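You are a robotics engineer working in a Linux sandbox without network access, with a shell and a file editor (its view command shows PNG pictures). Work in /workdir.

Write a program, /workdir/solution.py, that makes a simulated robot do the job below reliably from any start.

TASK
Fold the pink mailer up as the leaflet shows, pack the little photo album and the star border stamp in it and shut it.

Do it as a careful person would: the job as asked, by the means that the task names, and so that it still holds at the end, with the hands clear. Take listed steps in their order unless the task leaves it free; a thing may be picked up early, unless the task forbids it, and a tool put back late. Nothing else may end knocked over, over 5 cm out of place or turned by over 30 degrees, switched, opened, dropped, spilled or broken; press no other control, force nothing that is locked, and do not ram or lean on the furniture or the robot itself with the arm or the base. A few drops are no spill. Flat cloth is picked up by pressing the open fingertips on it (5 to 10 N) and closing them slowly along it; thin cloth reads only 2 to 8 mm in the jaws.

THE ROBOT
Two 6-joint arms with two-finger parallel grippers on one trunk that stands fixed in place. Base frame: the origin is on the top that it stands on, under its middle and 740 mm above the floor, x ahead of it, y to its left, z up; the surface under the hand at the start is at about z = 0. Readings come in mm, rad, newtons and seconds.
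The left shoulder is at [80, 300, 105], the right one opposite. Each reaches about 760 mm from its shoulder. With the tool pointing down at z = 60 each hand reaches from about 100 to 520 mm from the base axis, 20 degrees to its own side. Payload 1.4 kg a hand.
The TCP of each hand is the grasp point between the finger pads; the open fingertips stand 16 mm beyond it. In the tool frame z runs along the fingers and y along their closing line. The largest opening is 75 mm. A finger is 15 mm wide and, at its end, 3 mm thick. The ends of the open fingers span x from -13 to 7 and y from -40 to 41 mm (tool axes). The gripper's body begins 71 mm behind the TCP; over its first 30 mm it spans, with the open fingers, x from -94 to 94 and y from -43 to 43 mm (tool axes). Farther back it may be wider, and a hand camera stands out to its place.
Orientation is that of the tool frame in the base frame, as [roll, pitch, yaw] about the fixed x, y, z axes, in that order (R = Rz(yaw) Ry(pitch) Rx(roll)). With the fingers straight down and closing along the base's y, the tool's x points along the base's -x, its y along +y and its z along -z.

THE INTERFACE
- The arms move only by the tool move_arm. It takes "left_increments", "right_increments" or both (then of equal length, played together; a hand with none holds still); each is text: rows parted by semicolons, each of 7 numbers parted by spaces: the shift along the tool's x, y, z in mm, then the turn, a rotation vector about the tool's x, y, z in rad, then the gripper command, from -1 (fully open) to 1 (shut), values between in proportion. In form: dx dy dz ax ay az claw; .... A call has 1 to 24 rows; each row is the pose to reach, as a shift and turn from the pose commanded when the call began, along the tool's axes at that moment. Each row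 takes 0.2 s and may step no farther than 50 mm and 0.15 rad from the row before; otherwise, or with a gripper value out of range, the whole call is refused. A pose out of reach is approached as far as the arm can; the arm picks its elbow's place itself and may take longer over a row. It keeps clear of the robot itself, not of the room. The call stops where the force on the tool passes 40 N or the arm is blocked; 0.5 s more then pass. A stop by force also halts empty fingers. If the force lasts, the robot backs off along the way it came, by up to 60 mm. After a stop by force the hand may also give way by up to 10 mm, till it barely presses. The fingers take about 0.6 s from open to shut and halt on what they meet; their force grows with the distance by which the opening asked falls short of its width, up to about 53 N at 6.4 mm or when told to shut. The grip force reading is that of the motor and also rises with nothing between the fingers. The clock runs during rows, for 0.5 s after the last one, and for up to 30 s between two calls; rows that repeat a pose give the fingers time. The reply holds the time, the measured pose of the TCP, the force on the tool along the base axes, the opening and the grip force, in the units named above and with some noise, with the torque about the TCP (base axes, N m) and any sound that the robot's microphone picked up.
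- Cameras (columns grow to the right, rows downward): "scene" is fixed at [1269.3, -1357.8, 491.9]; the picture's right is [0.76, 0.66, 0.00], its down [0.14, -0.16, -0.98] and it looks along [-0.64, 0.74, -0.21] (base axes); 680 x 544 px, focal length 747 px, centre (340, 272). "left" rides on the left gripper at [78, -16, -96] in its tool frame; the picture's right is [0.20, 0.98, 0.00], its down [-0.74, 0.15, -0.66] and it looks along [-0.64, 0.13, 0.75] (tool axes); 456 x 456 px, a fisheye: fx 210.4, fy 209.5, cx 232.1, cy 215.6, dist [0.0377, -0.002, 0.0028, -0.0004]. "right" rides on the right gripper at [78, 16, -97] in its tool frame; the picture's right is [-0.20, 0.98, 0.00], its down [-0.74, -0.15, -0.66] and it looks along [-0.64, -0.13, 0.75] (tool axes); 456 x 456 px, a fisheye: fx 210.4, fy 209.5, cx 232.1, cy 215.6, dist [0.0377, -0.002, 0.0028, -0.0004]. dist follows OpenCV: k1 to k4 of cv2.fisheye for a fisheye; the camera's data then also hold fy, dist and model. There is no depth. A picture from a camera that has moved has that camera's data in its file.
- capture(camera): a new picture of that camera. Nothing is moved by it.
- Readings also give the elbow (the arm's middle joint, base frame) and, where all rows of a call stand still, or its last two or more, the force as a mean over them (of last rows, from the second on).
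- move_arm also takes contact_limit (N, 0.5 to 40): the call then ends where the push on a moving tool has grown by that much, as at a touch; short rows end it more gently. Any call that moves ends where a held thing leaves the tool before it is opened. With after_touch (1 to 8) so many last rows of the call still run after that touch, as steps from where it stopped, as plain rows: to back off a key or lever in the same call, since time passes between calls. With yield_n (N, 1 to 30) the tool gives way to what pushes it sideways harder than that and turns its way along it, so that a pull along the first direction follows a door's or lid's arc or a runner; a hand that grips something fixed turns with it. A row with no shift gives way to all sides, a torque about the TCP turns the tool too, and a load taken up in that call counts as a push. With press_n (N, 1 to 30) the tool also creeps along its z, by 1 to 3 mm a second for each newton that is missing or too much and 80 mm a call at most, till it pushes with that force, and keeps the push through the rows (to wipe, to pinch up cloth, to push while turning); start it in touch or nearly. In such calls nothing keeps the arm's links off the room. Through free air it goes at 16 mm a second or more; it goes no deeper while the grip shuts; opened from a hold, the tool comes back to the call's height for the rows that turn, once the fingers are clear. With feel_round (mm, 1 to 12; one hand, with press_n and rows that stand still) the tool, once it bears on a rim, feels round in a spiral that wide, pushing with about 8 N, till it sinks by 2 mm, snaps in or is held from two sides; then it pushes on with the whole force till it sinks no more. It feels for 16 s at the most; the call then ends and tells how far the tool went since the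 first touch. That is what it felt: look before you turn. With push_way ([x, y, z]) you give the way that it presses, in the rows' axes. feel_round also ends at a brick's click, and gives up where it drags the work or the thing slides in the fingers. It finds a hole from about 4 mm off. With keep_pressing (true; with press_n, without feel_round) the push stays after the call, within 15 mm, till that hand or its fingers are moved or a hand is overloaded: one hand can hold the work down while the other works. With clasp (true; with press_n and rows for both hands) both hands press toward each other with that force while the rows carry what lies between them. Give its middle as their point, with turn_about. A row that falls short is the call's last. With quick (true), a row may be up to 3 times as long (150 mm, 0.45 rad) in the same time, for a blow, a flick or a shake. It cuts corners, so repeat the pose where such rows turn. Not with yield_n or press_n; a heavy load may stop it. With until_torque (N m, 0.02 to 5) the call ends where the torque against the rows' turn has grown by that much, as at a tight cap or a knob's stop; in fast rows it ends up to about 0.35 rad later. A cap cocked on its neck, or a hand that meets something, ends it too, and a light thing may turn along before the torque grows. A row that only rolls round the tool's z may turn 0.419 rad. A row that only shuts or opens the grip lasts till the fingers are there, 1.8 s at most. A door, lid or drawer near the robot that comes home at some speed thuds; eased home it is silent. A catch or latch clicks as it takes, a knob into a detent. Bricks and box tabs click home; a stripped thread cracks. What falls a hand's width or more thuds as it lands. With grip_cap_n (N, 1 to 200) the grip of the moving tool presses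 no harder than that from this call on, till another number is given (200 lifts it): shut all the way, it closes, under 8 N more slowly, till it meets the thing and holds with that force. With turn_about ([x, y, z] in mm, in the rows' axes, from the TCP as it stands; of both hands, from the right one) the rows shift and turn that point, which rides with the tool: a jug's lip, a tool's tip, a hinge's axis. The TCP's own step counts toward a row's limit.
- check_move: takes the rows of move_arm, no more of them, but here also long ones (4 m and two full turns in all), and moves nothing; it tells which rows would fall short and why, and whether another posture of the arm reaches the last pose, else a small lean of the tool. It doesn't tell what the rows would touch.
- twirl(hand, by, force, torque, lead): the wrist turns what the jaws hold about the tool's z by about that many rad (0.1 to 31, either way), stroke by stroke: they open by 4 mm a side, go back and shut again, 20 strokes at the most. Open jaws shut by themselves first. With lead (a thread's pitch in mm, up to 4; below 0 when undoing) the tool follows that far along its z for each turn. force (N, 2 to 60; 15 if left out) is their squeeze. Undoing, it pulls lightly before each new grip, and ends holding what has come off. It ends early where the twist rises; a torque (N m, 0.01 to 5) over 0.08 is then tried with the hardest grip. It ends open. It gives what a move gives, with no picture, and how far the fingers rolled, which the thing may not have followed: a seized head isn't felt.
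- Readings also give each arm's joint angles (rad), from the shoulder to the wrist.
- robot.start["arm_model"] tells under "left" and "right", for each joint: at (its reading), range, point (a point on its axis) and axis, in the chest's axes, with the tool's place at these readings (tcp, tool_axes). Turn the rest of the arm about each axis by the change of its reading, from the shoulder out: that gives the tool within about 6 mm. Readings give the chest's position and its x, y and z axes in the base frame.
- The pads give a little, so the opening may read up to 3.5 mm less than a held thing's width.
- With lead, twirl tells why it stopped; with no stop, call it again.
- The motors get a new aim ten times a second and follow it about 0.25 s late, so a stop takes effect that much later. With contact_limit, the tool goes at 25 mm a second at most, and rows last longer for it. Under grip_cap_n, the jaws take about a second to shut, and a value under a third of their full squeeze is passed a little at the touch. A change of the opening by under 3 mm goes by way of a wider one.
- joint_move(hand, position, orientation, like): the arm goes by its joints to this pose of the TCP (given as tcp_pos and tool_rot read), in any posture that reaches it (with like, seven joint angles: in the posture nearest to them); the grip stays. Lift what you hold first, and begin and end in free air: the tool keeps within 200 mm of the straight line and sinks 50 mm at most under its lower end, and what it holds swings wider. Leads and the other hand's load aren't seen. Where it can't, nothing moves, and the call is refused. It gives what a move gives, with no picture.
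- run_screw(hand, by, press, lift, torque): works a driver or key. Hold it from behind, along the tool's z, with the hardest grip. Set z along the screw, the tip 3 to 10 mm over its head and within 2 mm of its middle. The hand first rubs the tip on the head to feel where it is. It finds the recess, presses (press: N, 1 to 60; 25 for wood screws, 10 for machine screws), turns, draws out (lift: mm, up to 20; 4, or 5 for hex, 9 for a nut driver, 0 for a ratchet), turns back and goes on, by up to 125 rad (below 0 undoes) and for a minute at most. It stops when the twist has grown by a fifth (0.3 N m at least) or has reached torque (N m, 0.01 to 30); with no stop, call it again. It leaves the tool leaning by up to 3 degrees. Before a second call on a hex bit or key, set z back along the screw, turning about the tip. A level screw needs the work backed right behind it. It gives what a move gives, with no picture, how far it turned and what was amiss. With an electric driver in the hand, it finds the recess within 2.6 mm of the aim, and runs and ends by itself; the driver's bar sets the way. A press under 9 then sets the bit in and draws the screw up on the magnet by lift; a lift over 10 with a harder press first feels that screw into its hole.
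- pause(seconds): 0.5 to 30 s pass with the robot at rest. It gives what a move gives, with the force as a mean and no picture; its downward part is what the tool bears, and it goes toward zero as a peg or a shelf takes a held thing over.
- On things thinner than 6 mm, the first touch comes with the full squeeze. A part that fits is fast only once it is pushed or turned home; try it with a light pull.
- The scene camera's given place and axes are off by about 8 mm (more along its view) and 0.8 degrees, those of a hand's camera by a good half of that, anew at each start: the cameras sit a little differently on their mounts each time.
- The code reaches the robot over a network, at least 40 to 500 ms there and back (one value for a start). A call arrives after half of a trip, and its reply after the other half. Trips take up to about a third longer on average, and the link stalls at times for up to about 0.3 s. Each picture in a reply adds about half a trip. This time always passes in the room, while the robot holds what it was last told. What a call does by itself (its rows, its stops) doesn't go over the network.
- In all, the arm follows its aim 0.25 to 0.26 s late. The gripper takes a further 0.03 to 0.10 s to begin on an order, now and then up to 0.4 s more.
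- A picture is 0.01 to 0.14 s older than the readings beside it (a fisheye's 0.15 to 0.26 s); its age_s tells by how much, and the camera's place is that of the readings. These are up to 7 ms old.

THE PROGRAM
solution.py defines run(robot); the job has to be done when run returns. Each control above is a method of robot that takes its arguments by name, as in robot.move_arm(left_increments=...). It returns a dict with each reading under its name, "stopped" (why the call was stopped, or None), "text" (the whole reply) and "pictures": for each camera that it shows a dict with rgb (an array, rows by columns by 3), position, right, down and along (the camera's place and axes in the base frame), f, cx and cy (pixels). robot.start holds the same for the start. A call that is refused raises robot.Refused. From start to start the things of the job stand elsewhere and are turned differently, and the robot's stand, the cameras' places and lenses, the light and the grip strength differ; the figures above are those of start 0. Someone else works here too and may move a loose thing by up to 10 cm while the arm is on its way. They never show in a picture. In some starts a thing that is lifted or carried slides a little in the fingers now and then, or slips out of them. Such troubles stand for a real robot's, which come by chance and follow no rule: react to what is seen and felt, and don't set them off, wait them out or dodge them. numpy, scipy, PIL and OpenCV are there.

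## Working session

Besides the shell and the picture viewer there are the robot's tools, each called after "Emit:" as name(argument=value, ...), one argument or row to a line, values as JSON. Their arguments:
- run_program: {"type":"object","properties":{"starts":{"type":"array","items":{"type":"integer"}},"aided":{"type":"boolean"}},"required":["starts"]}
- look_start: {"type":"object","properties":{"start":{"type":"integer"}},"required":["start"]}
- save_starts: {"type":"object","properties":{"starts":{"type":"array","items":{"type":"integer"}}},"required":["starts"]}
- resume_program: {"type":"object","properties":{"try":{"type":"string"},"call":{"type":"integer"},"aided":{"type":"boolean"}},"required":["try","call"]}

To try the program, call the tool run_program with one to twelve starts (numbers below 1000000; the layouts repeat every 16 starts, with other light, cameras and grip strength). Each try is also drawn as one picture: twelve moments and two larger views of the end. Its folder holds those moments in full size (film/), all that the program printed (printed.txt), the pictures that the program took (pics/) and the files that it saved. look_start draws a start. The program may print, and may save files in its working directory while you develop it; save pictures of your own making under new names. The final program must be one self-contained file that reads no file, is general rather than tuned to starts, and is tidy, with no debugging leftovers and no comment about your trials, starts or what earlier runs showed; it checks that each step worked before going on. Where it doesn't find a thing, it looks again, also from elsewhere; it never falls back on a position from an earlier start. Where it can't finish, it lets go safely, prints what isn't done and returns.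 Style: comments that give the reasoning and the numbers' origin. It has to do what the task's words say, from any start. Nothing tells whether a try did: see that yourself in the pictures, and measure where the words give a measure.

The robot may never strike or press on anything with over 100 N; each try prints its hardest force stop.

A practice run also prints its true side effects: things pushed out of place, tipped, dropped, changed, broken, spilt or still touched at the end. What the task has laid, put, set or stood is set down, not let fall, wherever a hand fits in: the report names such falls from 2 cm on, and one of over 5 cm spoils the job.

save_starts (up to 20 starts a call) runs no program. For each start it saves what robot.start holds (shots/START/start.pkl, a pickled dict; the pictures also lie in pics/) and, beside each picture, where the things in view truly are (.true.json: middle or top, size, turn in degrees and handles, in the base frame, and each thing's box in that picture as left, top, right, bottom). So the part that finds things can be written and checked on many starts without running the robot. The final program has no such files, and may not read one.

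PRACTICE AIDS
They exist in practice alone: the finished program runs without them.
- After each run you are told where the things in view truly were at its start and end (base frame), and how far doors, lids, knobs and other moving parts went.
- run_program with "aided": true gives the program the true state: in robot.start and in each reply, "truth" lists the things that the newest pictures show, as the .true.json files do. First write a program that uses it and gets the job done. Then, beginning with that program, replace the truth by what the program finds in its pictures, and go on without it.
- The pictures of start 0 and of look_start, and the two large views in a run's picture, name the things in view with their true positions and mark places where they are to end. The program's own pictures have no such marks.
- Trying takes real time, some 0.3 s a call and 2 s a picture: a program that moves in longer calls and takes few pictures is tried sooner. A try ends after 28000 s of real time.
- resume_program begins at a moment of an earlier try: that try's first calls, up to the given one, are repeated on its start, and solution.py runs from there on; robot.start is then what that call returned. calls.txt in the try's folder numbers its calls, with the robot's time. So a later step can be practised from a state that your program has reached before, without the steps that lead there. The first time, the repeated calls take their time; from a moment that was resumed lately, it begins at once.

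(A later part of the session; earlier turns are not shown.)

View /tmp/ends.png

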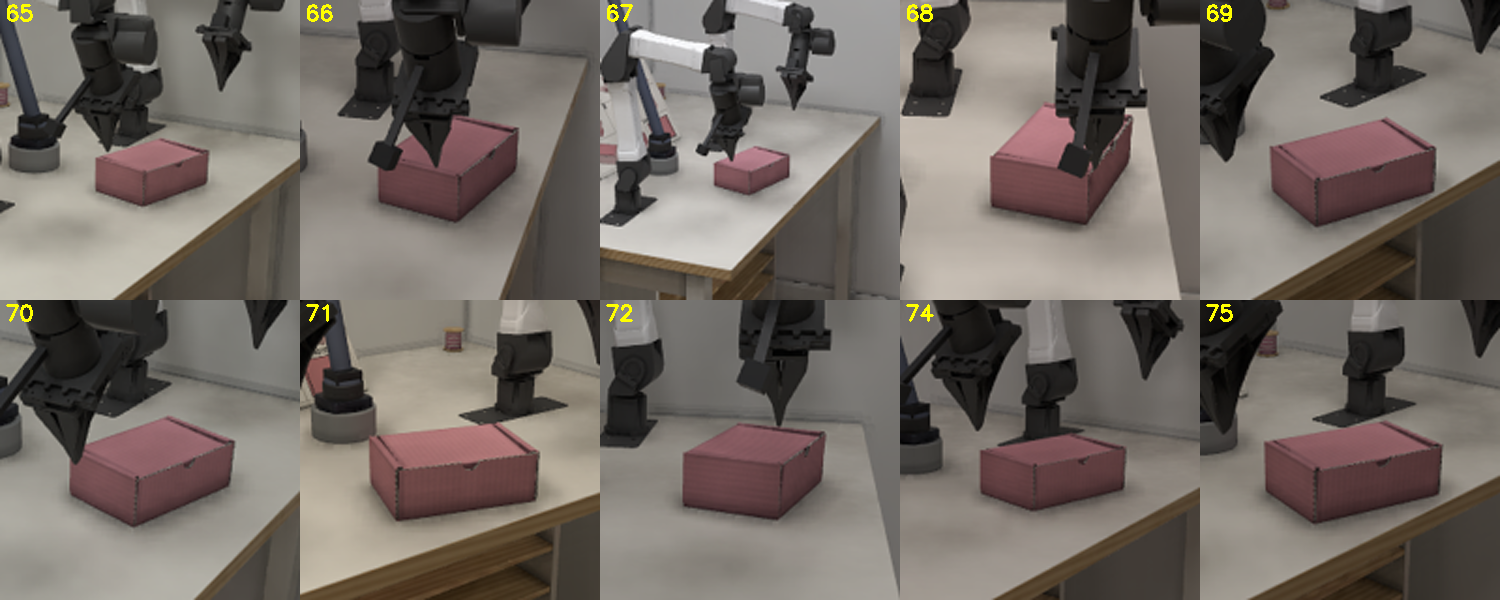

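Emit:
run_program(
  starts=[76,77,78,79,80,89,1004,2013,3022,4031,5040,6057],
)

```text
start 76: the program ran to its end; ended at 1024 s after 476 calls; force stops 0; side effects: none; picture: runs/075_start76/film.png
truly, at the start (base frame, mm): pink mailer middle [187.0, 78.0, 2.0], turned 82.0 degrees; little photo album middle [278.0, -270.0, 10.0], turned 125.0 degrees; pink mailer inside top [183.0, 79.0, 3.0], turned 82.0 degrees; star border stamp middle [216.0, 357.0, 11.0], turned -156.0 degrees; pink mailer right front ear middle [288.0, 175.0, 2.0], turned to -0.0 degrees (shut 90.0, open 0.0); pink mailer right inner wall middle [213.0, 265.0, 2.0], turned to 0.0 degrees (shut 90.0, open 0.0); pink mailer right wall top middle [208.0, 232.0, 2.0], turned to 0.0 degrees (shut 90.0, open 0.0); pink mailer right outer wall middle [204.0, 197.0, 2.0], turned to -0.0 degrees (shut 90.0, open 0.0); pink mailer front wall middle [274.0, 66.0, 2.0], turned to 0.0 degrees (shut 90.0, open 0.0); pink mailer left front ear middle [258.0, -43.0, 2.0], turned to -0.0 degrees (shut 90.0, open 0.0); pink mailer right back ear middle [116.0, 199.0, 2.0], turned to 0.0 degrees (shut 90.0, open 0.0); pink mailer left inner wall middle [162.0, -109.0, 2.0], turned to 0.0 degrees (shut 90.0, open 0.0); pink mailer left wall top middle [166.0, -75.0, 2.0], turned to 0.0 degrees (shut 90.0, open 0.0); pink mailer left outer wall middle [171.0, -41.0, 2.0], turned to -0.0 degrees (shut 90.0, open 0.0); pink mailer back wall middle [100.0, 90.0, 2.0], turned to -0.0 degrees (shut 90.0, open 0.0); pink mailer right lid wing middle [28.0, 201.0, 2.0], turned to 0.0 degrees (shut 90.0, open 0.0)
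truly, at the end (base frame, mm): pink mailer middle [267.0, -2.0, 2.0], turned 73.0 degrees; little photo album middle [264.0, 0.0, 13.0], turned -107.0 degrees; star border stamp middle [266.0, -2.0, 34.0], turned 72.0 degrees; pink mailer right wall top middle [292.0, 80.0, 65.0], turned to 86.9 degrees (shut 90.0, open 0.0); pink mailer left wall top middle [242.0, -83.0, 65.0], turned to 86.9 degrees (shut 90.0, open 0.0); pink mailer right outer wall middle [293.0, 83.0, 33.0], turned to 89.6 degrees (shut 90.0, open 0.0); pink mailer right inner wall middle [291.0, 76.0, 34.0], turned to 92.5 degrees (shut 90.0, open 0.0); pink mailer left outer wall middle [241.0, -86.0, 33.0], turned to 89.6 degrees (shut 90.0, open 0.0); pink mailer right lid wing middle [289.0, 71.0, 39.0], turned to 94.2 degrees (shut 90.0, open 0.0); pink mailer left inner wall middle [244.0, -79.0, 34.0], turned to 92.4 degrees (shut 90.0, open 0.0); pink mailer left lid wing middle [244.0, -73.0, 39.0], turned to 94.0 degrees (shut 90.0, open 0.0); pink mailer front wall middle [323.0, -19.0, 33.0], turned to 87.8 degrees (shut 90.0, open 0.0); pink mailer tuck flap middle [319.0, -17.0, 32.0], turned to 88.4 degrees (shut 90.0, open 0.0); pink mailer lid middle [267.0, -2.0, 62.0], turned to 91.2 degrees (shut 90.0, open 0.0); pink mailer back wall middle [214.0, 15.0, 33.0], turned to 91.2 degrees (shut 90.0, open 0.0)
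truly, parts that move: pink mailer right front ear turns from 90 (shut) to 0 (open) degrees: -0 at the start, -0 to 147.5 on the way, 89.5 at the end; pink mailer right inner wall turns from 90 (shut) to 0 (open) degrees: 0 at the start, -0.1 to 110.7 on the way, 92.5 at the end; pink mailer right wall top turns from 90 (shut) to 0 (open) degrees: 0 at the start, -0.3 to 99.2 on the way, 86.9 at the end; pink mailer right outer wall turns from 90 (shut) to 0 (open) degrees: -0 at the start, -0.1 to 90.4 on the way, 89.6 at the end; pink mailer front wall turns from 90 (shut) to 0 (open) degrees: 0 at the start, -4.8 to 107.7 on the way, 87.8 at the end; pink mailer left front ear turns from 90 (shut) to 0 (open) degrees: -0 at the start, -0 to 148.3 on the way, 89.5 at the end; pink mailer right back ear turns from 90 (shut) to 0 (open) degrees: 0 at the start, -35.3 to 149.3 on the way, 89.5 at the end; pink mailer left inner wall turns from 90 (shut) to 0 (open) degrees: 0 at the start, 0 to 105.3 on the way, 92.4 at the end
The mailer is folded, packed and shut.

start 77: the program ran to its end; ended at 1015 s after 475 calls; force stops 0; side effects: none; picture: runs/075_start77/film.png
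truly, at the start (base frame, mm): pink mailer middle [271.0, 178.0, 2.0], turned 76.0 degrees; little photo album middle [266.0, -150.0, 10.0], turned -7.0 degrees; pink mailer inside top [267.0, 179.0, 3.0], turned 76.0 degrees; star border stamp middle [58.0, 536.0, 11.0], turned -148.0 degrees; pink mailer right front ear middle [382.0, 264.0, 2.0], turned to -0.0 degrees (shut 90.0, open 0.0); pink mailer right wall top middle [308.0, 328.0, 2.0], turned to 0.0 degrees (shut 90.0, open 0.0); pink mailer right outer wall middle [300.0, 294.0, 2.0], turned to -0.0 degrees (shut 90.0, open 0.0); pink mailer right inner wall middle [316.0, 362.0, 2.0], turned to 0.0 degrees (shut 90.0, open 0.0); pink mailer front wall middle [356.0, 157.0, 2.0], turned to -0.0 degrees (shut 90.0, open 0.0); pink mailer right back ear middle [213.0, 305.0, 2.0], turned to 0.0 degrees (shut 90.0, open 0.0); pink mailer back wall middle [186.0, 199.0, 2.0], turned to -0.0 degrees (shut 90.0, open 0.0); pink mailer left front ear middle [329.0, 50.0, 2.0], turned to -0.0 degrees (shut 90.0, open 0.0); pink mailer right lid wing middle [125.0, 317.0, 2.0], turned to 0.0 degrees (shut 90.0, open 0.0); pink mailer left outer wall middle [243.0, 61.0, 2.0], turned to -0.0 degrees (shut 90.0, open 0.0); pink mailer lid middle [102.0, 219.0, 2.0], turned to -0.0 degrees (shut 90.0, open 0.0); pink mailer left back ear middle [161.0, 92.0, 2.0], turned to 0.0 degrees (shut 90.0, open 0.0)
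truly, at the end (base frame, mm): pink mailer middle [273.0, -4.0, 2.0], turned 73.0 degrees; little photo album middle [272.0, -1.0, 13.0], turned 73.0 degrees; star border stamp middle [269.0, -6.0, 34.0], turned 73.0 degrees; pink mailer right wall top middle [298.0, 77.0, 64.0], turned to 91.7 degrees (shut 90.0, open 0.0); pink mailer left wall top middle [247.0, -86.0, 64.0], turned to 91.4 degrees (shut 90.0, open 0.0); pink mailer right outer wall middle [299.0, 80.0, 33.0], turned to 89.6 degrees (shut 90.0, open 0.0); pink mailer right inner wall middle [297.0, 73.0, 33.0], turned to 87.7 degrees (shut 90.0, open 0.0); pink mailer right lid wing middle [294.0, 68.0, 39.0], turned to 94.1 degrees (shut 90.0, open 0.0); pink mailer left outer wall middle [246.0, -89.0, 33.0], turned to 89.6 degrees (shut 90.0, open 0.0); pink mailer left inner wall middle [248.0, -82.0, 33.0], turned to 87.9 degrees (shut 90.0, open 0.0); pink mailer left lid wing middle [249.0, -76.0, 39.0], turned to 94.6 degrees (shut 90.0, open 0.0); pink mailer lid middle [272.0, -4.0, 62.0], turned to 91.2 degrees (shut 90.0, open 0.0); pink mailer front wall middle [328.0, -22.0, 33.0], turned to 86.9 degrees (shut 90.0, open 0.0); pink mailer tuck flap middle [324.0, -21.0, 32.0], turned to 88.4 degrees (shut 90.0, open 0.0); pink mailer back wall middle [219.0, 12.0, 33.0], turned to 91.2 degrees (shut 90.0, open 0.0)
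truly, parts that move: pink mailer right front ear turns from 90 (shut) to 0 (open) degrees: -0 at the start, -0 to 152.4 on the way, 89.5 at the end; pink mailer right wall top turns from 90 (shut) to 0 (open) degrees: 0 at the start, -0.3 to 98.9 on the way, 91.7 at the end; pink mailer right outer wall turns from 90 (shut) to 0 (open) degrees: -0 at the start, -0.1 to 90.4 on the way, 89.6 at the end; pink mailer right inner wall turns from 90 (shut) to 0 (open) degrees: 0 at the start, 0 to 107 on the way, 87.7 at the end; pink mailer front wall turns from 90 (shut) to 0 (open) degrees: -0 at the start, -3.2 to 109.1 on the way, 86.9 at the end; pink mailer right back ear turns from 90 (shut) to 0 (open) degrees: 0 at the start, -38.8 to 150.6 on the way, 89.5 at the end; pink mailer back wall turns from 90 (shut) to 0 (open) degrees: -0 at the start, -0.1 to 150.7 on the way, 91.2 at the end; pink mailer left front ear turns from 90 (shut) to 0 (open) degrees: -0 at the start, -0 to 146.9 on the way, 89.5 at the end
The mailer is folded, packed and shut.

start 78: the program ran to its end; ended at 1090 s after 534 calls; force stops 0; side effects: none; picture: runs/075_start78/film.png
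truly, at the start (base frame, mm): pink mailer middle [237.0, 231.0, 2.0], turned 73.0 degrees; little photo album middle [293.0, -120.0, 10.0], turned 34.0 degrees; pink mailer inside top [233.0, 232.0, 3.0], turned 73.0 degrees; star border stamp middle [158.0, 500.0, 11.0], turned 0.0 degrees; pink mailer right front ear middle [353.0, 310.0, 2.0], turned to -0.0 degrees (shut 90.0, open 0.0); pink mailer front wall middle [321.0, 204.0, 2.0], turned to 0.0 degrees (shut 90.0, open 0.0); pink mailer right outer wall middle [273.0, 345.0, 2.0], turned to -0.0 degrees (shut 90.0, open 0.0); pink mailer right wall top middle [283.0, 378.0, 2.0], turned to 0.0 degrees (shut 90.0, open 0.0); pink mailer right inner wall middle [294.0, 411.0, 2.0], turned to 0.0 degrees (shut 90.0, open 0.0); pink mailer right back ear middle [187.0, 361.0, 2.0], turned to 0.0 degrees (shut 90.0, open 0.0); pink mailer left front ear middle [287.0, 100.0, 2.0], turned to -0.0 degrees (shut 90.0, open 0.0); pink mailer back wall middle [153.0, 257.0, 2.0], turned to -0.0 degrees (shut 90.0, open 0.0); pink mailer left outer wall middle [201.0, 116.0, 2.0], turned to -0.0 degrees (shut 90.0, open 0.0); pink mailer left wall top middle [191.0, 83.0, 2.0], turned to 0.0 degrees (shut 90.0, open 0.0); pink mailer right lid wing middle [100.0, 379.0, 2.0], turned to 0.0 degrees (shut 90.0, open 0.0); pink mailer left back ear middle [121.0, 152.0, 2.0], turned to 0.0 degrees (shut 90.0, open 0.0)
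truly, at the end (base frame, mm): pink mailer middle [263.0, 2.0, 2.0], turned 75.0 degrees; little photo album middle [259.0, 5.0, 13.0], turned 75.0 degrees; star border stamp middle [262.0, 0.0, 34.0], turned -104.0 degrees; pink mailer right wall top middle [285.0, 84.0, 64.0], turned to 91.2 degrees (shut 90.0, open 0.0); pink mailer left wall top middle [241.0, -81.0, 65.0], turned to 87.2 degrees (shut 90.0, open 0.0); pink mailer right outer wall middle [286.0, 87.0, 33.0], turned to 89.6 degrees (shut 90.0, open 0.0); pink mailer right inner wall middle [284.0, 80.0, 33.0], turned to 88.1 degrees (shut 90.0, open 0.0); pink mailer right lid wing middle [281.0, 75.0, 39.0], turned to 94.3 degrees (shut 90.0, open 0.0); pink mailer left outer wall middle [240.0, -84.0, 33.0], turned to 89.6 degrees (shut 90.0, open 0.0); pink mailer left inner wall middle [242.0, -77.0, 34.0], turned to 92.2 degrees (shut 90.0, open 0.0); pink mailer left lid wing middle [242.0, -71.0, 39.0], turned to 93.8 degrees (shut 90.0, open 0.0); pink mailer front wall middle [320.0, -13.0, 33.0], turned to 86.1 degrees (shut 90.0, open 0.0); pink mailer tuck flap middle [315.0, -12.0, 32.0], turned to 87.4 degrees (shut 90.0, open 0.0); pink mailer lid middle [262.0, 2.0, 62.0], turned to 92.0 degrees (shut 90.0, open 0.0); pink mailer back wall middle [209.0, 16.0, 33.0], turned to 90.4 degrees (shut 90.0, open 0.0)
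truly, parts that move: pink mailer right front ear turns from 90 (shut) to 0 (open) degrees: -0 at the start, -1 to 148.8 on the way, 89.5 at the end; pink mailer front wall turns from 90 (shut) to 0 (open) degrees: 0 at the start, -4.5 to 107.4 on the way, 86.1 at the end; pink mailer right outer wall turns from 90 (shut) to 0 (open) degrees: -0 at the start, -1 to 90.4 on the way, 89.6 at the end; pink mailer right wall top turns from 90 (shut) to 0 (open) degrees: 0 at the start, -0.4 to 98.8 on the way, 91.2 at the end; pink mailer right inner wall turns from 90 (shut) to 0 (open) degrees: 0 at the start, 0 to 113.6 on the way, 88.1 at the end; pink mailer right back ear turns from 90 (shut) to 0 (open) degrees: 0 at the start, -30.7 to 145.6 on the way, 89.5 at the end; pink mailer left front ear turns from 90 (shut) to 0 (open) degrees: -0 at the start, -0 to 149.9 on the way, 89.5 at the end; pink mailer back wall turns from 90 (shut) to 0 (open) degrees: -0 at the start, -0.3 to 148.9 on the way, 90.4 at the end
Trouble: the back wall hasn't come up.
Trouble: the stamp isn't between the fingers.
The mailer is folded, packed and shut.

start 79: the program ran to its end; ended at 1033 s after 554 calls; force stops 0; side effects: none; picture: runs/075_start79/film.png
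truly, at the start (base frame, mm): pink mailer middle [238.0, 141.0, 2.0], turned 73.0 degrees; little photo album middle [134.0, -119.0, 10.0], turned 152.0 degrees; pink mailer inside top [234.0, 142.0, 3.0], turned 73.0 degrees; star border stamp middle [252.0, 544.0, 11.0], turned 62.0 degrees; pink mailer right front ear middle [353.0, 221.0, 2.0], turned to -0.0 degrees (shut 90.0, open 0.0); pink mailer right inner wall middle [293.0, 322.0, 2.0], turned to 0.0 degrees (shut 90.0, open 0.0); pink mailer right wall top middle [283.0, 289.0, 2.0], turned to 0.0 degrees (shut 90.0, open 0.0); pink mailer right outer wall middle [273.0, 256.0, 2.0], turned to -0.0 degrees (shut 90.0, open 0.0); pink mailer front wall middle [322.0, 115.0, 2.0], turned to 0.0 degrees (shut 90.0, open 0.0); pink mailer right back ear middle [187.0, 271.0, 2.0], turned to 0.0 degrees (shut 90.0, open 0.0); pink mailer back wall middle [154.0, 166.0, 2.0], turned to -0.0 degrees (shut 90.0, open 0.0); pink mailer left front ear middle [290.0, 10.0, 2.0], turned to -0.0 degrees (shut 90.0, open 0.0); pink mailer left outer wall middle [204.0, 26.0, 2.0], turned to -0.0 degrees (shut 90.0, open 0.0); pink mailer left inner wall middle [184.0, -41.0, 2.0], turned to 0.0 degrees (shut 90.0, open 0.0); pink mailer lid middle [71.0, 191.0, 2.0], turned to -0.0 degrees (shut 90.0, open 0.0); pink mailer left wall top middle [194.0, -8.0, 2.0], turned to 0.0 degrees (shut 90.0, open 0.0)
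truly, at the end (base frame, mm): pink mailer middle [272.0, -3.0, 2.0], turned 72.0 degrees; little photo album middle [269.0, -2.0, 13.0], turned 72.0 degrees; star border stamp middle [272.0, -5.0, 34.0], turned -108.0 degrees; pink mailer right wall top middle [298.0, 78.0, 65.0], turned to 85.2 degrees (shut 90.0, open 0.0); pink mailer right outer wall middle [299.0, 81.0, 33.0], turned to 89.6 degrees (shut 90.0, open 0.0); pink mailer left wall top middle [247.0, -84.0, 65.0], turned to 87.1 degrees (shut 90.0, open 0.0); pink mailer right inner wall middle [297.0, 74.0, 34.0], turned to 94.1 degrees (shut 90.0, open 0.0); pink mailer right lid wing middle [295.0, 69.0, 39.0], turned to 93.7 degrees (shut 90.0, open 0.0); pink mailer left outer wall middle [246.0, -88.0, 33.0], turned to 89.6 degrees (shut 90.0, open 0.0); pink mailer left inner wall middle [248.0, -81.0, 34.0], turned to 92.2 degrees (shut 90.0, open 0.0); pink mailer left lid wing middle [249.0, -75.0, 39.0], turned to 94.2 degrees (shut 90.0, open 0.0); pink mailer lid middle [272.0, -3.0, 62.0], turned to 91.2 degrees (shut 90.0, open 0.0); pink mailer front wall middle [328.0, -21.0, 33.0], turned to 87.2 degrees (shut 90.0, open 0.0); pink mailer tuck flap middle [324.0, -20.0, 32.0], turned to 88.4 degrees (shut 90.0, open 0.0); pink mailer back wall middle [219.0, 14.0, 33.0], turned to 91.2 degrees (shut 90.0, open 0.0)
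truly, parts that move: pink mailer right front ear turns from 90 (shut) to 0 (open) degrees: -0 at the start, -0 to 154.2 on the way, 89.5 at the end; pink mailer right inner wall turns from 90 (shut) to 0 (open) degrees: 0 at the start, -0.1 to 108.4 on the way, 94.1 at the end; pink mailer right wall top turns from 90 (shut) to 0 (open) degrees: 0 at the start, -0.3 to 99 on the way, 85.2 at the end; pink mailer right outer wall turns from 90 (shut) to 0 (open) degrees: -0 at the start, -0.4 to 90.4 on the way, 89.6 at the end; pink mailer front wall turns from 90 (shut) to 0 (open) degrees: 0 at the start, -4.1 to 106.9 on the way, 87.2 at the end; pink mailer right back ear turns from 90 (shut) to 0 (open) degrees: 0 at the start, -34.1 to 148.6 on the way, 89.5 at the end; pink mailer back wall turns from 90 (shut) to 0 (open) degrees: -0 at the start, -0.2 to 149.6 on the way, 91.2 at the end; pink mailer left front ear turns from 90 (shut) to 0 (open) degrees: -0 at the start, -0 to 149.6 on the way, 89.5 at the end
The mailer is folded, packed and shut.

start 80: the program ran to its end; ended at 880 s after 444 calls; force stops 0; side effects: none; picture: runs/075_start80/film.png
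truly, at the start (base frame, mm): pink mailer middle [248.0, -33.0, 2.0], turned 71.0 degrees; little photo album middle [157.0, -425.0, 10.0], turned -87.0 degrees; pink mailer inside top [244.0, -32.0, 3.0], turned 71.0 degrees; star border stamp middle [177.0, 250.0, 11.0], turned 84.0 degrees; pink mailer right inner wall middle [310.0, 146.0, 2.0], turned to 0.0 degrees (shut 90.0, open 0.0); pink mailer right wall top middle [298.0, 113.0, 2.0], turned to 0.0 degrees (shut 90.0, open 0.0); pink mailer right outer wall middle [287.0, 80.0, 2.0], turned to -0.0 degrees (shut 90.0, open 0.0); pink mailer right front ear middle [366.0, 42.0, 2.0], turned to -0.0 degrees (shut 90.0, open 0.0); pink mailer right back ear middle [202.0, 99.0, 2.0], turned to 0.0 degrees (shut 90.0, open 0.0); pink mailer right lid wing middle [115.0, 119.0, 2.0], turned to 0.0 degrees (shut 90.0, open 0.0); pink mailer left inner wall middle [186.0, -212.0, 2.0], turned to 0.0 degrees (shut 90.0, open 0.0); pink mailer front wall middle [331.0, -62.0, 2.0], turned to 0.0 degrees (shut 90.0, open 0.0); cream keepsake tray middle [-152.0, -790.0, 13.0], turned 90.0 degrees; pink mailer left wall top middle [197.0, -179.0, 2.0], turned to 0.0 degrees (shut 90.0, open 0.0); pink mailer back wall middle [164.0, -4.0, 2.0], turned to -0.0 degrees (shut 90.0, open 0.0); pink mailer left outer wall middle [208.0, -147.0, 2.0], turned to -0.0 degrees (shut 90.0, open 0.0)
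truly, at the end (base frame, mm): pink mailer middle [273.0, 1.0, 2.0], turned 74.0 degrees; little photo album middle [269.0, 4.0, 13.0], turned 74.0 degrees; star border stamp middle [269.0, 0.0, 34.0], turned 74.0 degrees; pink mailer right wall top middle [296.0, 83.0, 65.0], turned to 85.1 degrees (shut 90.0, open 0.0); pink mailer left wall top middle [249.0, -81.0, 65.0], turned to 83.5 degrees (shut 90.0, open 0.0); pink mailer right outer wall middle [297.0, 86.0, 33.0], turned to 89.6 degrees (shut 90.0, open 0.0); pink mailer right inner wall middle [295.0, 79.0, 34.0], turned to 94.3 degrees (shut 90.0, open 0.0); pink mailer right lid wing middle [293.0, 73.0, 39.0], turned to 94.8 degrees (shut 90.0, open 0.0); pink mailer left outer wall middle [248.0, -84.0, 33.0], turned to 89.6 degrees (shut 90.0, open 0.0); pink mailer left inner wall middle [250.0, -77.0, 34.0], turned to 95.8 degrees (shut 90.0, open 0.0); pink mailer left lid wing middle [251.0, -71.0, 39.0], turned to 93.5 degrees (shut 90.0, open 0.0); pink mailer lid middle [273.0, 1.0, 62.0], turned to 91.2 degrees (shut 90.0, open 0.0); pink mailer front wall middle [328.0, -15.0, 33.0], turned to 87.7 degrees (shut 90.0, open 0.0); pink mailer tuck flap middle [325.0, -14.0, 32.0], turned to 88.4 degrees (shut 90.0, open 0.0); pink mailer back wall middle [219.0, 17.0, 33.0], turned to 91.2 degrees (shut 90.0, open 0.0)
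truly, parts that move: pink mailer right inner wall turns from 90 (shut) to 0 (open) degrees: 0 at the start, 0 to 107.8 on the way, 94.3 at the end; pink mailer right wall top turns from 90 (shut) to 0 (open) degrees: 0 at the start, -0.2 to 98.9 on the way, 85.1 at the end; pink mailer right outer wall turns from 90 (shut) to 0 (open) degrees: -0 at the start, -0 to 90.4 on the way, 89.6 at the end; pink mailer right front ear turns from 90 (shut) to 0 (open) degrees: -0 at the start, -0 to 146.3 on the way, 89.5 at the end; pink mailer right back ear turns from 90 (shut) to 0 (open) degrees: 0 at the start, -39.7 to 149.9 on the way, 89.5 at the end; pink mailer right lid wing turns from 90 (shut) to 0 (open) degrees: 0 at the start, 0 to 159.7 on the way, 94.8 at the end; pink mailer left inner wall turns from 90 (shut) to 0 (open) degrees: 0 at the start, 0 to 109.3 on the way, 95.8 at the end; pink mailer front wall turns from 90 (shut) to 0 (open) degrees: 0 at the start, -4.7 to 106.9 on the way, 87.7 at the end
The mailer is folded, packed and shut.

start 89: the program ran to its end; ended at 993 s after 492 calls; force stops 0; side effects: none; picture: runs/075_start89/film.png
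truly, at the start (base frame, mm): pink mailer middle [245.0, 202.0, 2.0], turned 128.0 degrees; little photo album middle [215.0, -214.0, 10.0], turned -5.0 degrees; pink mailer inside top [242.0, 199.0, 3.0], turned 128.0 degrees; star border stamp middle [284.0, 495.0, 11.0], turned -146.0 degrees; pink mailer right inner wall middle [129.0, 352.0, 2.0], turned to 0.0 degrees (shut 90.0, open 0.0); pink mailer right wall top middle [150.0, 325.0, 2.0], turned to 0.0 degrees (shut 90.0, open 0.0); pink mailer right front ear middle [246.0, 342.0, 2.0], turned to -0.0 degrees (shut 90.0, open 0.0); pink mailer right outer wall middle [172.0, 297.0, 2.0], turned to -0.0 degrees (shut 90.0, open 0.0); pink mailer right back ear middle [109.0, 236.0, 2.0], turned to 0.0 degrees (shut 90.0, open 0.0); pink mailer front wall middle [314.0, 255.0, 2.0], turned to 0.0 degrees (shut 90.0, open 0.0); pink mailer left inner wall middle [360.0, 52.0, 2.0], turned to 0.0 degrees (shut 90.0, open 0.0); pink mailer left wall top middle [339.0, 79.0, 2.0], turned to 0.0 degrees (shut 90.0, open 0.0); pink mailer right lid wing middle [45.0, 175.0, 2.0], turned to 0.0 degrees (shut 90.0, open 0.0); pink mailer left lid wing middle [167.0, 16.0, 2.0], turned to 0.0 degrees (shut 90.0, open 0.0); pink mailer left back ear middle [243.0, 62.0, 2.0], turned to 0.0 degrees (shut 90.0, open 0.0); pink mailer back wall middle [175.0, 148.0, 2.0], turned to -0.0 degrees (shut 90.0, open 0.0)
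truly, at the end (base frame, mm): pink mailer middle [262.0, 1.0, 2.0], turned 72.0 degrees; little photo album middle [259.0, 5.0, 13.0], turned 72.0 degrees; star border stamp middle [260.0, -1.0, 34.0], turned 71.0 degrees; pink mailer right wall top middle [289.0, 82.0, 65.0], turned to 88.1 degrees (shut 90.0, open 0.0); pink mailer left wall top middle [235.0, -79.0, 65.0], turned to 89.0 degrees (shut 90.0, open 0.0); pink mailer right outer wall middle [290.0, 85.0, 33.0], turned to 89.6 degrees (shut 90.0, open 0.0); pink mailer left front ear middle [267.0, -90.0, 33.0], turned to 89.5 degrees (shut 90.0, open 0.0); pink mailer right inner wall middle [288.0, 79.0, 34.0], turned to 91.2 degrees (shut 90.0, open 0.0); pink mailer right lid wing middle [286.0, 74.0, 39.0], turned to 92.1 degrees (shut 90.0, open 0.0); pink mailer left outer wall middle [234.0, -83.0, 33.0], turned to 89.6 degrees (shut 90.0, open 0.0); pink mailer left inner wall middle [236.0, -76.0, 34.0], turned to 90.4 degrees (shut 90.0, open 0.0); pink mailer left lid wing middle [238.0, -69.0, 39.0], turned to 95.0 degrees (shut 90.0, open 0.0); pink mailer lid middle [262.0, 1.0, 62.0], turned to 91.2 degrees (shut 90.0, open 0.0); pink mailer front wall middle [317.0, -17.0, 33.0], turned to 87.0 degrees (shut 90.0, open 0.0); pink mailer tuck flap middle [313.0, -16.0, 32.0], turned to 88.4 degrees (shut 90.0, open 0.0); pink mailer back wall middle [209.0, 19.0, 33.0], turned to 91.2 degrees (shut 90.0, open 0.0)
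truly, parts that move: pink mailer right inner wall turns from 90 (shut) to 0 (open) degrees: 0 at the start, 0 to 110.6 on the way, 91.2 at the end; pink mailer right wall top turns from 90 (shut) to 0 (open) degrees: 0 at the start, -0.4 to 98.8 on the way, 88.1 at the end; pink mailer right front ear turns from 90 (shut) to 0 (open) degrees: -0 at the start, -0 to 153.2 on the way, 89.6 at the end; pink mailer right outer wall turns from 90 (shut) to 0 (open) degrees: -0 at the start, -0 to 90.4 on the way, 89.6 at the end; pink mailer right back ear turns from 90 (shut) to 0 (open) degrees: 0 at the start, -45.4 to 150.1 on the way, 89.5 at the end; pink mailer front wall turns from 90 (shut) to 0 (open) degrees: 0 at the start, -6.3 to 108 on the way, 87 at the end; pink mailer left inner wall turns from 90 (shut) to 0 (open) degrees: 0 at the start, 0 to 108.5 on the way, 90.4 at the end; pink mailer left wall top turns from 90 (shut) to 0 (open) degrees: 0 at the start, 0 to 99 on the way, 89 at the end
Trouble: the stamp isn't between the fingers.
The mailer is folded, packed and shut.

start 1004: the program ran to its end; ended at 922 s after 509 calls; force stops 0; side effects: none; picture: runs/075_start1004/film.png
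truly, at the start (base frame, mm): pink mailer middle [187.0, 78.0, 2.0], turned 82.0 degrees; little photo album middle [278.0, -270.0, 10.0], turned 125.0 degrees; pink mailer inside top [183.0, 79.0, 3.0], turned 82.0 degrees; star border stamp middle [216.0, 357.0, 11.0], turned -156.0 degrees; pink mailer right front ear middle [288.0, 175.0, 2.0], turned to -0.0 degrees (shut 90.0, open 0.0); pink mailer right inner wall middle [213.0, 265.0, 2.0], turned to 0.0 degrees (shut 90.0, open 0.0); pink mailer right wall top middle [208.0, 232.0, 2.0], turned to 0.0 degrees (shut 90.0, open 0.0); pink mailer right outer wall middle [204.0, 197.0, 2.0], turned to -0.0 degrees (shut 90.0, open 0.0); pink mailer front wall middle [274.0, 66.0, 2.0], turned to 0.0 degrees (shut 90.0, open 0.0); pink mailer left front ear middle [258.0, -43.0, 2.0], turned to -0.0 degrees (shut 90.0, open 0.0); pink mailer right back ear middle [116.0, 199.0, 2.0], turned to 0.0 degrees (shut 90.0, open 0.0); pink mailer left inner wall middle [162.0, -109.0, 2.0], turned to 0.0 degrees (shut 90.0, open 0.0); pink mailer left outer wall middle [171.0, -41.0, 2.0], turned to -0.0 degrees (shut 90.0, open 0.0); pink mailer back wall middle [100.0, 90.0, 2.0], turned to -0.0 degrees (shut 90.0, open 0.0); pink mailer right lid wing middle [28.0, 201.0, 2.0], turned to 0.0 degrees (shut 90.0, open 0.0); pink mailer left back ear middle [86.0, -19.0, 2.0], turned to 0.0 degrees (shut 90.0, open 0.0)
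truly, at the end (base frame, mm): pink mailer middle [267.0, 0.0, 2.0], turned 73.0 degrees; little photo album middle [264.0, 2.0, 13.0], turned -107.0 degrees; star border stamp middle [265.0, -2.0, 34.0], turned 72.0 degrees; pink mailer right wall top middle [292.0, 82.0, 65.0], turned to 86.4 degrees (shut 90.0, open 0.0); pink mailer left wall top middle [241.0, -81.0, 65.0], turned to 89.2 degrees (shut 90.0, open 0.0); pink mailer right outer wall middle [293.0, 85.0, 33.0], turned to 89.6 degrees (shut 90.0, open 0.0); pink mailer right lid wing middle [288.0, 73.0, 39.0], turned to 92.1 degrees (shut 90.0, open 0.0); pink mailer left outer wall middle [240.0, -84.0, 33.0], turned to 89.6 degrees (shut 90.0, open 0.0); pink mailer left inner wall middle [242.0, -77.0, 34.0], turned to 90.2 degrees (shut 90.0, open 0.0); pink mailer left lid wing middle [243.0, -71.0, 39.0], turned to 94.6 degrees (shut 90.0, open 0.0); pink mailer lid middle [266.0, 0.0, 62.0], turned to 91.2 degrees (shut 90.0, open 0.0); pink mailer front wall middle [322.0, -17.0, 33.0], turned to 87.8 degrees (shut 90.0, open 0.0); pink mailer tuck flap middle [318.0, -16.0, 32.0], turned to 88.4 degrees (shut 90.0, open 0.0); pink mailer back wall middle [213.0, 17.0, 33.0], turned to 91.2 degrees (shut 90.0, open 0.0)
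truly, parts that move: pink mailer right front ear turns from 90 (shut) to 0 (open) degrees: -0 at the start, -0 to 150.4 on the way, 89.5 at the end; pink mailer right inner wall turns from 90 (shut) to 0 (open) degrees: 0 at the start, -0.1 to 110.9 on the way, 92.9 at the end; pink mailer right wall top turns from 90 (shut) to 0 (open) degrees: 0 at the start, -0.4 to 98.7 on the way, 86.4 at the end; pink mailer right outer wall turns from 90 (shut) to 0 (open) degrees: -0 at the start, -0 to 90.4 on the way, 89.6 at the end; pink mailer front wall turns from 90 (shut) to 0 (open) degrees: 0 at the start, -4.6 to 107.9 on the way, 87.8 at the end; pink mailer left front ear turns from 90 (shut) to 0 (open) degrees: -0 at the start, -0 to 149.4 on the way, 89.5 at the end; pink mailer right back ear turns from 90 (shut) to 0 (open) degrees: 0 at the start, -23.2 to 147.8 on the way, 89.5 at the end; pink mailer left inner wall turns from 90 (shut) to 0 (open) degrees: 0 at the start, 0 to 109.7 on the way, 90.2 at the end
The mailer is folded, packed and shut.

start 2013: the program ran to its end; ended at 1023 s after 494 calls; force stops 0; side effects: none; picture: runs/075_start2013/film.png
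truly, at the start (base frame, mm): pink mailer middle [271.0, 178.0, 2.0], turned 76.0 degrees; little photo album middle [266.0, -150.0, 10.0], turned -7.0 degrees; pink mailer inside top [267.0, 179.0, 3.0], turned 76.0 degrees; star border stamp middle [58.0, 536.0, 11.0], turned -148.0 degrees; pink mailer right front ear middle [382.0, 264.0, 2.0], turned to -0.0 degrees (shut 90.0, open 0.0); pink mailer right wall top middle [308.0, 328.0, 2.0], turned to 0.0 degrees (shut 90.0, open 0.0); pink mailer right outer wall middle [300.0, 294.0, 2.0], turned to -0.0 degrees (shut 90.0, open 0.0); pink mailer right inner wall middle [316.0, 362.0, 2.0], turned to 0.0 degrees (shut 90.0, open 0.0); pink mailer front wall middle [356.0, 157.0, 2.0], turned to -0.0 degrees (shut 90.0, open 0.0); pink mailer right back ear middle [213.0, 305.0, 2.0], turned to 0.0 degrees (shut 90.0, open 0.0); pink mailer back wall middle [186.0, 199.0, 2.0], turned to -0.0 degrees (shut 90.0, open 0.0); pink mailer left front ear middle [329.0, 50.0, 2.0], turned to -0.0 degrees (shut 90.0, open 0.0); pink mailer right lid wing middle [125.0, 317.0, 2.0], turned to 0.0 degrees (shut 90.0, open 0.0); pink mailer left outer wall middle [243.0, 61.0, 2.0], turned to -0.0 degrees (shut 90.0, open 0.0); pink mailer lid middle [102.0, 219.0, 2.0], turned to -0.0 degrees (shut 90.0, open 0.0); pink mailer left back ear middle [161.0, 92.0, 2.0], turned to 0.0 degrees (shut 90.0, open 0.0)
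truly, at the end (base frame, mm): pink mailer middle [270.0, -3.0, 2.0], turned 71.0 degrees; little photo album middle [269.0, -3.0, 13.0], turned 71.0 degrees; star border stamp middle [271.0, -4.0, 34.0], turned 72.0 degrees; pink mailer right wall top middle [298.0, 78.0, 64.0], turned to 91.4 degrees (shut 90.0, open 0.0); pink mailer left wall top middle [243.0, -84.0, 65.0], turned to 90.1 degrees (shut 90.0, open 0.0); pink mailer right outer wall middle [299.0, 81.0, 33.0], turned to 89.6 degrees (shut 90.0, open 0.0); pink mailer left front ear middle [274.0, -94.0, 33.0], turned to 89.5 degrees (shut 90.0, open 0.0); pink mailer right inner wall middle [296.0, 74.0, 33.0], turned to 87.9 degrees (shut 90.0, open 0.0); pink mailer right lid wing middle [294.0, 68.0, 39.0], turned to 95.0 degrees (shut 90.0, open 0.0); pink mailer left outer wall middle [242.0, -87.0, 33.0], turned to 89.6 degrees (shut 90.0, open 0.0); pink mailer left inner wall middle [244.0, -80.0, 34.0], turned to 89.2 degrees (shut 90.0, open 0.0); pink mailer left lid wing middle [245.0, -74.0, 39.0], turned to 95.2 degrees (shut 90.0, open 0.0); pink mailer lid middle [270.0, -3.0, 62.0], turned to 91.2 degrees (shut 90.0, open 0.0); pink mailer front wall middle [325.0, -22.0, 33.0], turned to 87.1 degrees (shut 90.0, open 0.0); pink mailer tuck flap middle [321.0, -20.0, 32.0], turned to 88.4 degrees (shut 90.0, open 0.0); pink mailer back wall middle [217.0, 15.0, 33.0], turned to 91.2 degrees (shut 90.0, open 0.0)
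truly, parts that move: pink mailer right front ear turns from 90 (shut) to 0 (open) degrees: -0 at the start, -0 to 149.4 on the way, 89.5 at the end; pink mailer right wall top turns from 90 (shut) to 0 (open) degrees: 0 at the start, -0.3 to 98.3 on the way, 91.4 at the end; pink mailer right outer wall turns from 90 (shut) to 0 (open) degrees: -0 at the start, -0.1 to 90.4 on the way, 89.6 at the end; pink mailer right inner wall turns from 90 (shut) to 0 (open) degrees: 0 at the start, 0 to 111.9 on the way, 87.9 at the end; pink mailer front wall turns from 90 (shut) to 0 (open) degrees: -0 at the start, -3.9 to 107.6 on the way, 87.1 at the end; pink mailer right back ear turns from 90 (shut) to 0 (open) degrees: 0 at the start, -37.3 to 148.5 on the way, 89.5 at the end; pink mailer back wall turns from 90 (shut) to 0 (open) degrees: -0 at the start, -0.2 to 150.4 on the way, 91.2 at the end; pink mailer left front ear turns from 90 (shut) to 0 (open) degrees: -0 at the start, -0 to 148.3 on the way, 89.5 at the end
Trouble: the wing doesn't stay folded.
The mailer is folded, packed and shut.

start 3022: the program ran to its end; ended at 1021 s after 462 calls; force stops 0; side effects: none; picture: runs/075_start3022/film.png
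truly, at the start (base frame, mm): pink mailer middle [237.0, 231.0, 2.0], turned 73.0 degrees; little photo album middle [293.0, -120.0, 10.0], turned 34.0 degrees; pink mailer inside top [233.0, 232.0, 3.0], turned 73.0 degrees; star border stamp middle [158.0, 500.0, 11.0], turned 0.0 degrees; pink mailer right front ear middle [353.0, 310.0, 2.0], turned to -0.0 degrees (shut 90.0, open 0.0); pink mailer front wall middle [321.0, 204.0, 2.0], turned to 0.0 degrees (shut 90.0, open 0.0); pink mailer right outer wall middle [273.0, 345.0, 2.0], turned to -0.0 degrees (shut 90.0, open 0.0); pink mailer right wall top middle [283.0, 378.0, 2.0], turned to 0.0 degrees (shut 90.0, open 0.0); pink mailer right inner wall middle [294.0, 411.0, 2.0], turned to 0.0 degrees (shut 90.0, open 0.0); pink mailer right back ear middle [187.0, 361.0, 2.0], turned to 0.0 degrees (shut 90.0, open 0.0); pink mailer left front ear middle [287.0, 100.0, 2.0], turned to -0.0 degrees (shut 90.0, open 0.0); pink mailer back wall middle [153.0, 257.0, 2.0], turned to -0.0 degrees (shut 90.0, open 0.0); pink mailer left outer wall middle [201.0, 116.0, 2.0], turned to -0.0 degrees (shut 90.0, open 0.0); pink mailer left wall top middle [191.0, 83.0, 2.0], turned to 0.0 degrees (shut 90.0, open 0.0); pink mailer right lid wing middle [100.0, 379.0, 2.0], turned to 0.0 degrees (shut 90.0, open 0.0); pink mailer left back ear middle [121.0, 152.0, 2.0], turned to 0.0 degrees (shut 90.0, open 0.0)
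truly, at the end (base frame, mm): pink mailer middle [264.0, 2.0, 2.0], turned 75.0 degrees; little photo album middle [261.0, 5.0, 13.0], turned 75.0 degrees; star border stamp middle [260.0, 3.0, 34.0], turned -105.0 degrees; pink mailer right wall top middle [286.0, 84.0, 65.0], turned to 88.6 degrees (shut 90.0, open 0.0); pink mailer left wall top middle [242.0, -80.0, 64.0], turned to 92.6 degrees (shut 90.0, open 0.0); pink mailer right outer wall middle [287.0, 87.0, 33.0], turned to 89.6 degrees (shut 90.0, open 0.0); pink mailer right inner wall middle [285.0, 80.0, 34.0], turned to 90.8 degrees (shut 90.0, open 0.0); pink mailer right lid wing middle [283.0, 75.0, 39.0], turned to 93.9 degrees (shut 90.0, open 0.0); pink mailer left outer wall middle [241.0, -84.0, 33.0], turned to 89.6 degrees (shut 90.0, open 0.0); pink mailer left inner wall middle [243.0, -77.0, 33.0], turned to 86.8 degrees (shut 90.0, open 0.0); pink mailer left lid wing middle [243.0, -70.0, 39.0], turned to 94.5 degrees (shut 90.0, open 0.0); pink mailer front wall middle [320.0, -13.0, 33.0], turned to 87.1 degrees (shut 90.0, open 0.0); pink mailer lid middle [264.0, 2.0, 62.0], turned to 91.2 degrees (shut 90.0, open 0.0); pink mailer tuck flap middle [316.0, -12.0, 32.0], turned to 88.4 degrees (shut 90.0, open 0.0); pink mailer back wall middle [210.0, 16.0, 33.0], turned to 91.2 degrees (shut 90.0, open 0.0)
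truly, parts that move: pink mailer right front ear turns from 90 (shut) to 0 (open) degrees: -0 at the start, -0 to 149.7 on the way, 89.5 at the end; pink mailer front wall turns from 90 (shut) to 0 (open) degrees: 0 at the start, -5.4 to 107.6 on the way, 87.1 at the end; pink mailer right outer wall turns from 90 (shut) to 0 (open) degrees: -0 at the start, -0 to 90.4 on the way, 89.6 at the end; pink mailer right wall top turns from 90 (shut) to 0 (open) degrees: 0 at the start, -0.3 to 99 on the way, 88.6 at the end; pink mailer right inner wall turns from 90 (shut) to 0 (open) degrees: 0 at the start, 0 to 113.5 on the way, 90.8 at the end; pink mailer right back ear turns from 90 (shut) to 0 (open) degrees: 0 at the start, -34.1 to 149.4 on the way, 89.5 at the end; pink mailer left front ear turns from 90 (shut) to 0 (open) degrees: -0 at the start, -0 to 153.1 on the way, 89.5 at the end; pink mailer back wall turns from 90 (shut) to 0 (open) degrees: -0 at the start, -0.1 to 149.6 on the way, 91.2 at the end
The mailer is folded, packed and shut.

start 4031: the program ran to its end; ended at 907 s after 475 calls; force stops 0; side effects: none; picture: runs/075_start4031/film.png
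truly, at the start (base frame, mm): pink mailer middle [238.0, 141.0, 2.0], turned 73.0 degrees; little photo album middle [134.0, -119.0, 10.0], turned 152.0 degrees; star border stamp middle [252.0, 544.0, 11.0], turned 62.0 degrees; pink mailer right front ear middle [353.0, 221.0, 2.0], turned to -0.0 degrees (shut 90.0, open 0.0); pink mailer right inner wall middle [293.0, 322.0, 2.0], turned to 0.0 degrees (shut 90.0, open 0.0); pink mailer right wall top middle [283.0, 289.0, 2.0], turned to 0.0 degrees (shut 90.0, open 0.0); pink mailer right outer wall middle [273.0, 256.0, 2.0], turned to -0.0 degrees (shut 90.0, open 0.0); pink mailer front wall middle [322.0, 115.0, 2.0], turned to 0.0 degrees (shut 90.0, open 0.0); pink mailer back wall middle [154.0, 166.0, 2.0], turned to -0.0 degrees (shut 90.0, open 0.0); pink mailer right lid wing middle [100.0, 287.0, 2.0], turned to 0.0 degrees (shut 90.0, open 0.0); pink mailer left front ear middle [290.0, 10.0, 2.0], turned to -0.0 degrees (shut 90.0, open 0.0); pink mailer left outer wall middle [204.0, 26.0, 2.0], turned to -0.0 degrees (shut 90.0, open 0.0); pink mailer left inner wall middle [184.0, -41.0, 2.0], turned to 0.0 degrees (shut 90.0, open 0.0); pink mailer lid middle [71.0, 191.0, 2.0], turned to -0.0 degrees (shut 90.0, open 0.0); pink mailer left wall top middle [194.0, -8.0, 2.0], turned to 0.0 degrees (shut 90.0, open 0.0); pink mailer left back ear middle [124.0, 60.0, 2.0], turned to 0.0 degrees (shut 90.0, open 0.0)
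truly, at the end (base frame, mm): pink mailer middle [269.0, -3.0, 2.0], turned 73.0 degrees; little photo album middle [265.0, 0.0, 13.0], turned 74.0 degrees; star border stamp middle [266.0, -7.0, 34.0], turned -107.0 degrees; pink mailer right wall top middle [293.0, 79.0, 64.0], turned to 91.8 degrees (shut 90.0, open 0.0); pink mailer right outer wall middle [294.0, 82.0, 33.0], turned to 89.6 degrees (shut 90.0, open 0.0); pink mailer left wall top middle [244.0, -85.0, 65.0], turned to 88.5 degrees (shut 90.0, open 0.0); pink mailer right inner wall middle [292.0, 75.0, 33.0], turned to 87.6 degrees (shut 90.0, open 0.0); pink mailer left front ear middle [276.0, -94.0, 33.0], turned to 89.5 degrees (shut 90.0, open 0.0); pink mailer right lid wing middle [290.0, 69.0, 39.0], turned to 95.1 degrees (shut 90.0, open 0.0); pink mailer left outer wall middle [244.0, -88.0, 33.0], turned to 89.6 degrees (shut 90.0, open 0.0); pink mailer left inner wall middle [246.0, -81.0, 34.0], turned to 90.9 degrees (shut 90.0, open 0.0); pink mailer left lid wing middle [247.0, -74.0, 39.0], turned to 96.1 degrees (shut 90.0, open 0.0); pink mailer lid middle [269.0, -3.0, 62.0], turned to 91.2 degrees (shut 90.0, open 0.0); pink mailer front wall middle [325.0, -20.0, 33.0], turned to 87.0 degrees (shut 90.0, open 0.0); pink mailer tuck flap middle [321.0, -18.0, 32.0], turned to 88.4 degrees (shut 90.0, open 0.0); pink mailer back wall middle [215.0, 13.0, 33.0], turned to 91.2 degrees (shut 90.0, open 0.0)
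truly, parts that move: pink mailer right front ear turns from 90 (shut) to 0 (open) degrees: -0 at the start, -0 to 155.1 on the way, 89.5 at the end; pink mailer right inner wall turns from 90 (shut) to 0 (open) degrees: 0 at the start, 0 to 109.6 on the way, 87.6 at the end; pink mailer right wall top turns from 90 (shut) to 0 (open) degrees: 0 at the start, -0.3 to 99 on the way, 91.8 at the end; pink mailer right outer wall turns from 90 (shut) to 0 (open) degrees: -0 at the start, -0 to 90.4 on the way, 89.6 at the end; pink mailer front wall turns from 90 (shut) to 0 (open) degrees: 0 at the start, -4.9 to 107.6 on the way, 87 at the end; pink mailer back wall turns from 90 (shut) to 0 (open) degrees: -0 at the start, -0.1 to 148.9 on the way, 91.2 at the end; pink mailer right lid wing turns from 90 (shut) to 0 (open) degrees: 0 at the start, 0 to 160.3 on the way, 95.1 at the end; pink mailer left front ear turns from 90 (shut) to 0 (open) degrees: -0 at the start, -0 to 146.9 on the way, 89.5 at the end
The mailer is folded, packed and shut.

start 5040: the program ran to its end; ended at 943 s after 448 calls; force stops 0; side effects: none; picture: runs/075_start5040/film.png
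truly, at the start (base frame, mm): pink mailer middle [248.0, -33.0, 2.0], turned 71.0 degrees; little photo album middle [157.0, -425.0, 10.0], turned -87.0 degrees; pink mailer inside top [244.0, -32.0, 3.0], turned 71.0 degrees; star border stamp middle [177.0, 250.0, 11.0], turned 84.0 degrees; pink mailer right inner wall middle [310.0, 146.0, 2.0], turned to 0.0 degrees (shut 90.0, open 0.0); pink mailer right wall top middle [298.0, 113.0, 2.0], turned to 0.0 degrees (shut 90.0, open 0.0); pink mailer right outer wall middle [287.0, 80.0, 2.0], turned to -0.0 degrees (shut 90.0, open 0.0); pink mailer right front ear middle [366.0, 42.0, 2.0], turned to -0.0 degrees (shut 90.0, open 0.0); pink mailer right back ear middle [202.0, 99.0, 2.0], turned to 0.0 degrees (shut 90.0, open 0.0); pink mailer right lid wing middle [115.0, 119.0, 2.0], turned to 0.0 degrees (shut 90.0, open 0.0); pink mailer left inner wall middle [186.0, -212.0, 2.0], turned to 0.0 degrees (shut 90.0, open 0.0); pink mailer front wall middle [331.0, -62.0, 2.0], turned to 0.0 degrees (shut 90.0, open 0.0); cream keepsake tray middle [-152.0, -790.0, 13.0], turned 90.0 degrees; pink mailer left wall top middle [197.0, -179.0, 2.0], turned to 0.0 degrees (shut 90.0, open 0.0); pink mailer back wall middle [164.0, -4.0, 2.0], turned to -0.0 degrees (shut 90.0, open 0.0); pink mailer left outer wall middle [208.0, -147.0, 2.0], turned to -0.0 degrees (shut 90.0, open 0.0)
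truly, at the end (base frame, mm): pink mailer middle [265.0, 5.0, 2.0], turned 73.0 degrees; little photo album middle [261.0, 11.0, 13.0], turned 73.0 degrees; star border stamp middle [261.0, 3.0, 34.0], turned 73.0 degrees; pink mailer right wall top middle [290.0, 87.0, 65.0], turned to 88.4 degrees (shut 90.0, open 0.0); pink mailer right outer wall middle [291.0, 90.0, 33.0], turned to 89.6 degrees (shut 90.0, open 0.0); pink mailer left wall top middle [240.0, -76.0, 64.0], turned to 91.4 degrees (shut 90.0, open 0.0); pink mailer left front ear middle [271.0, -86.0, 33.0], turned to 89.5 degrees (shut 90.0, open 0.0); pink mailer right inner wall middle [289.0, 83.0, 34.0], turned to 90.9 degrees (shut 90.0, open 0.0); pink mailer right lid wing middle [286.0, 78.0, 39.0], turned to 93.8 degrees (shut 90.0, open 0.0); pink mailer left outer wall middle [239.0, -79.0, 33.0], turned to 89.6 degrees (shut 90.0, open 0.0); pink mailer left inner wall middle [241.0, -72.0, 33.0], turned to 87.9 degrees (shut 90.0, open 0.0); pink mailer left lid wing middle [243.0, -65.0, 39.0], turned to 96.8 degrees (shut 90.0, open 0.0); pink mailer lid middle [265.0, 5.0, 62.0], turned to 91.2 degrees (shut 90.0, open 0.0); pink mailer front wall middle [320.0, -12.0, 33.0], turned to 87.7 degrees (shut 90.0, open 0.0); pink mailer tuck flap middle [317.0, -10.0, 32.0], turned to 88.4 degrees (shut 90.0, open 0.0); pink mailer back wall middle [212.0, 22.0, 33.0], turned to 91.2 degrees (shut 90.0, open 0.0)
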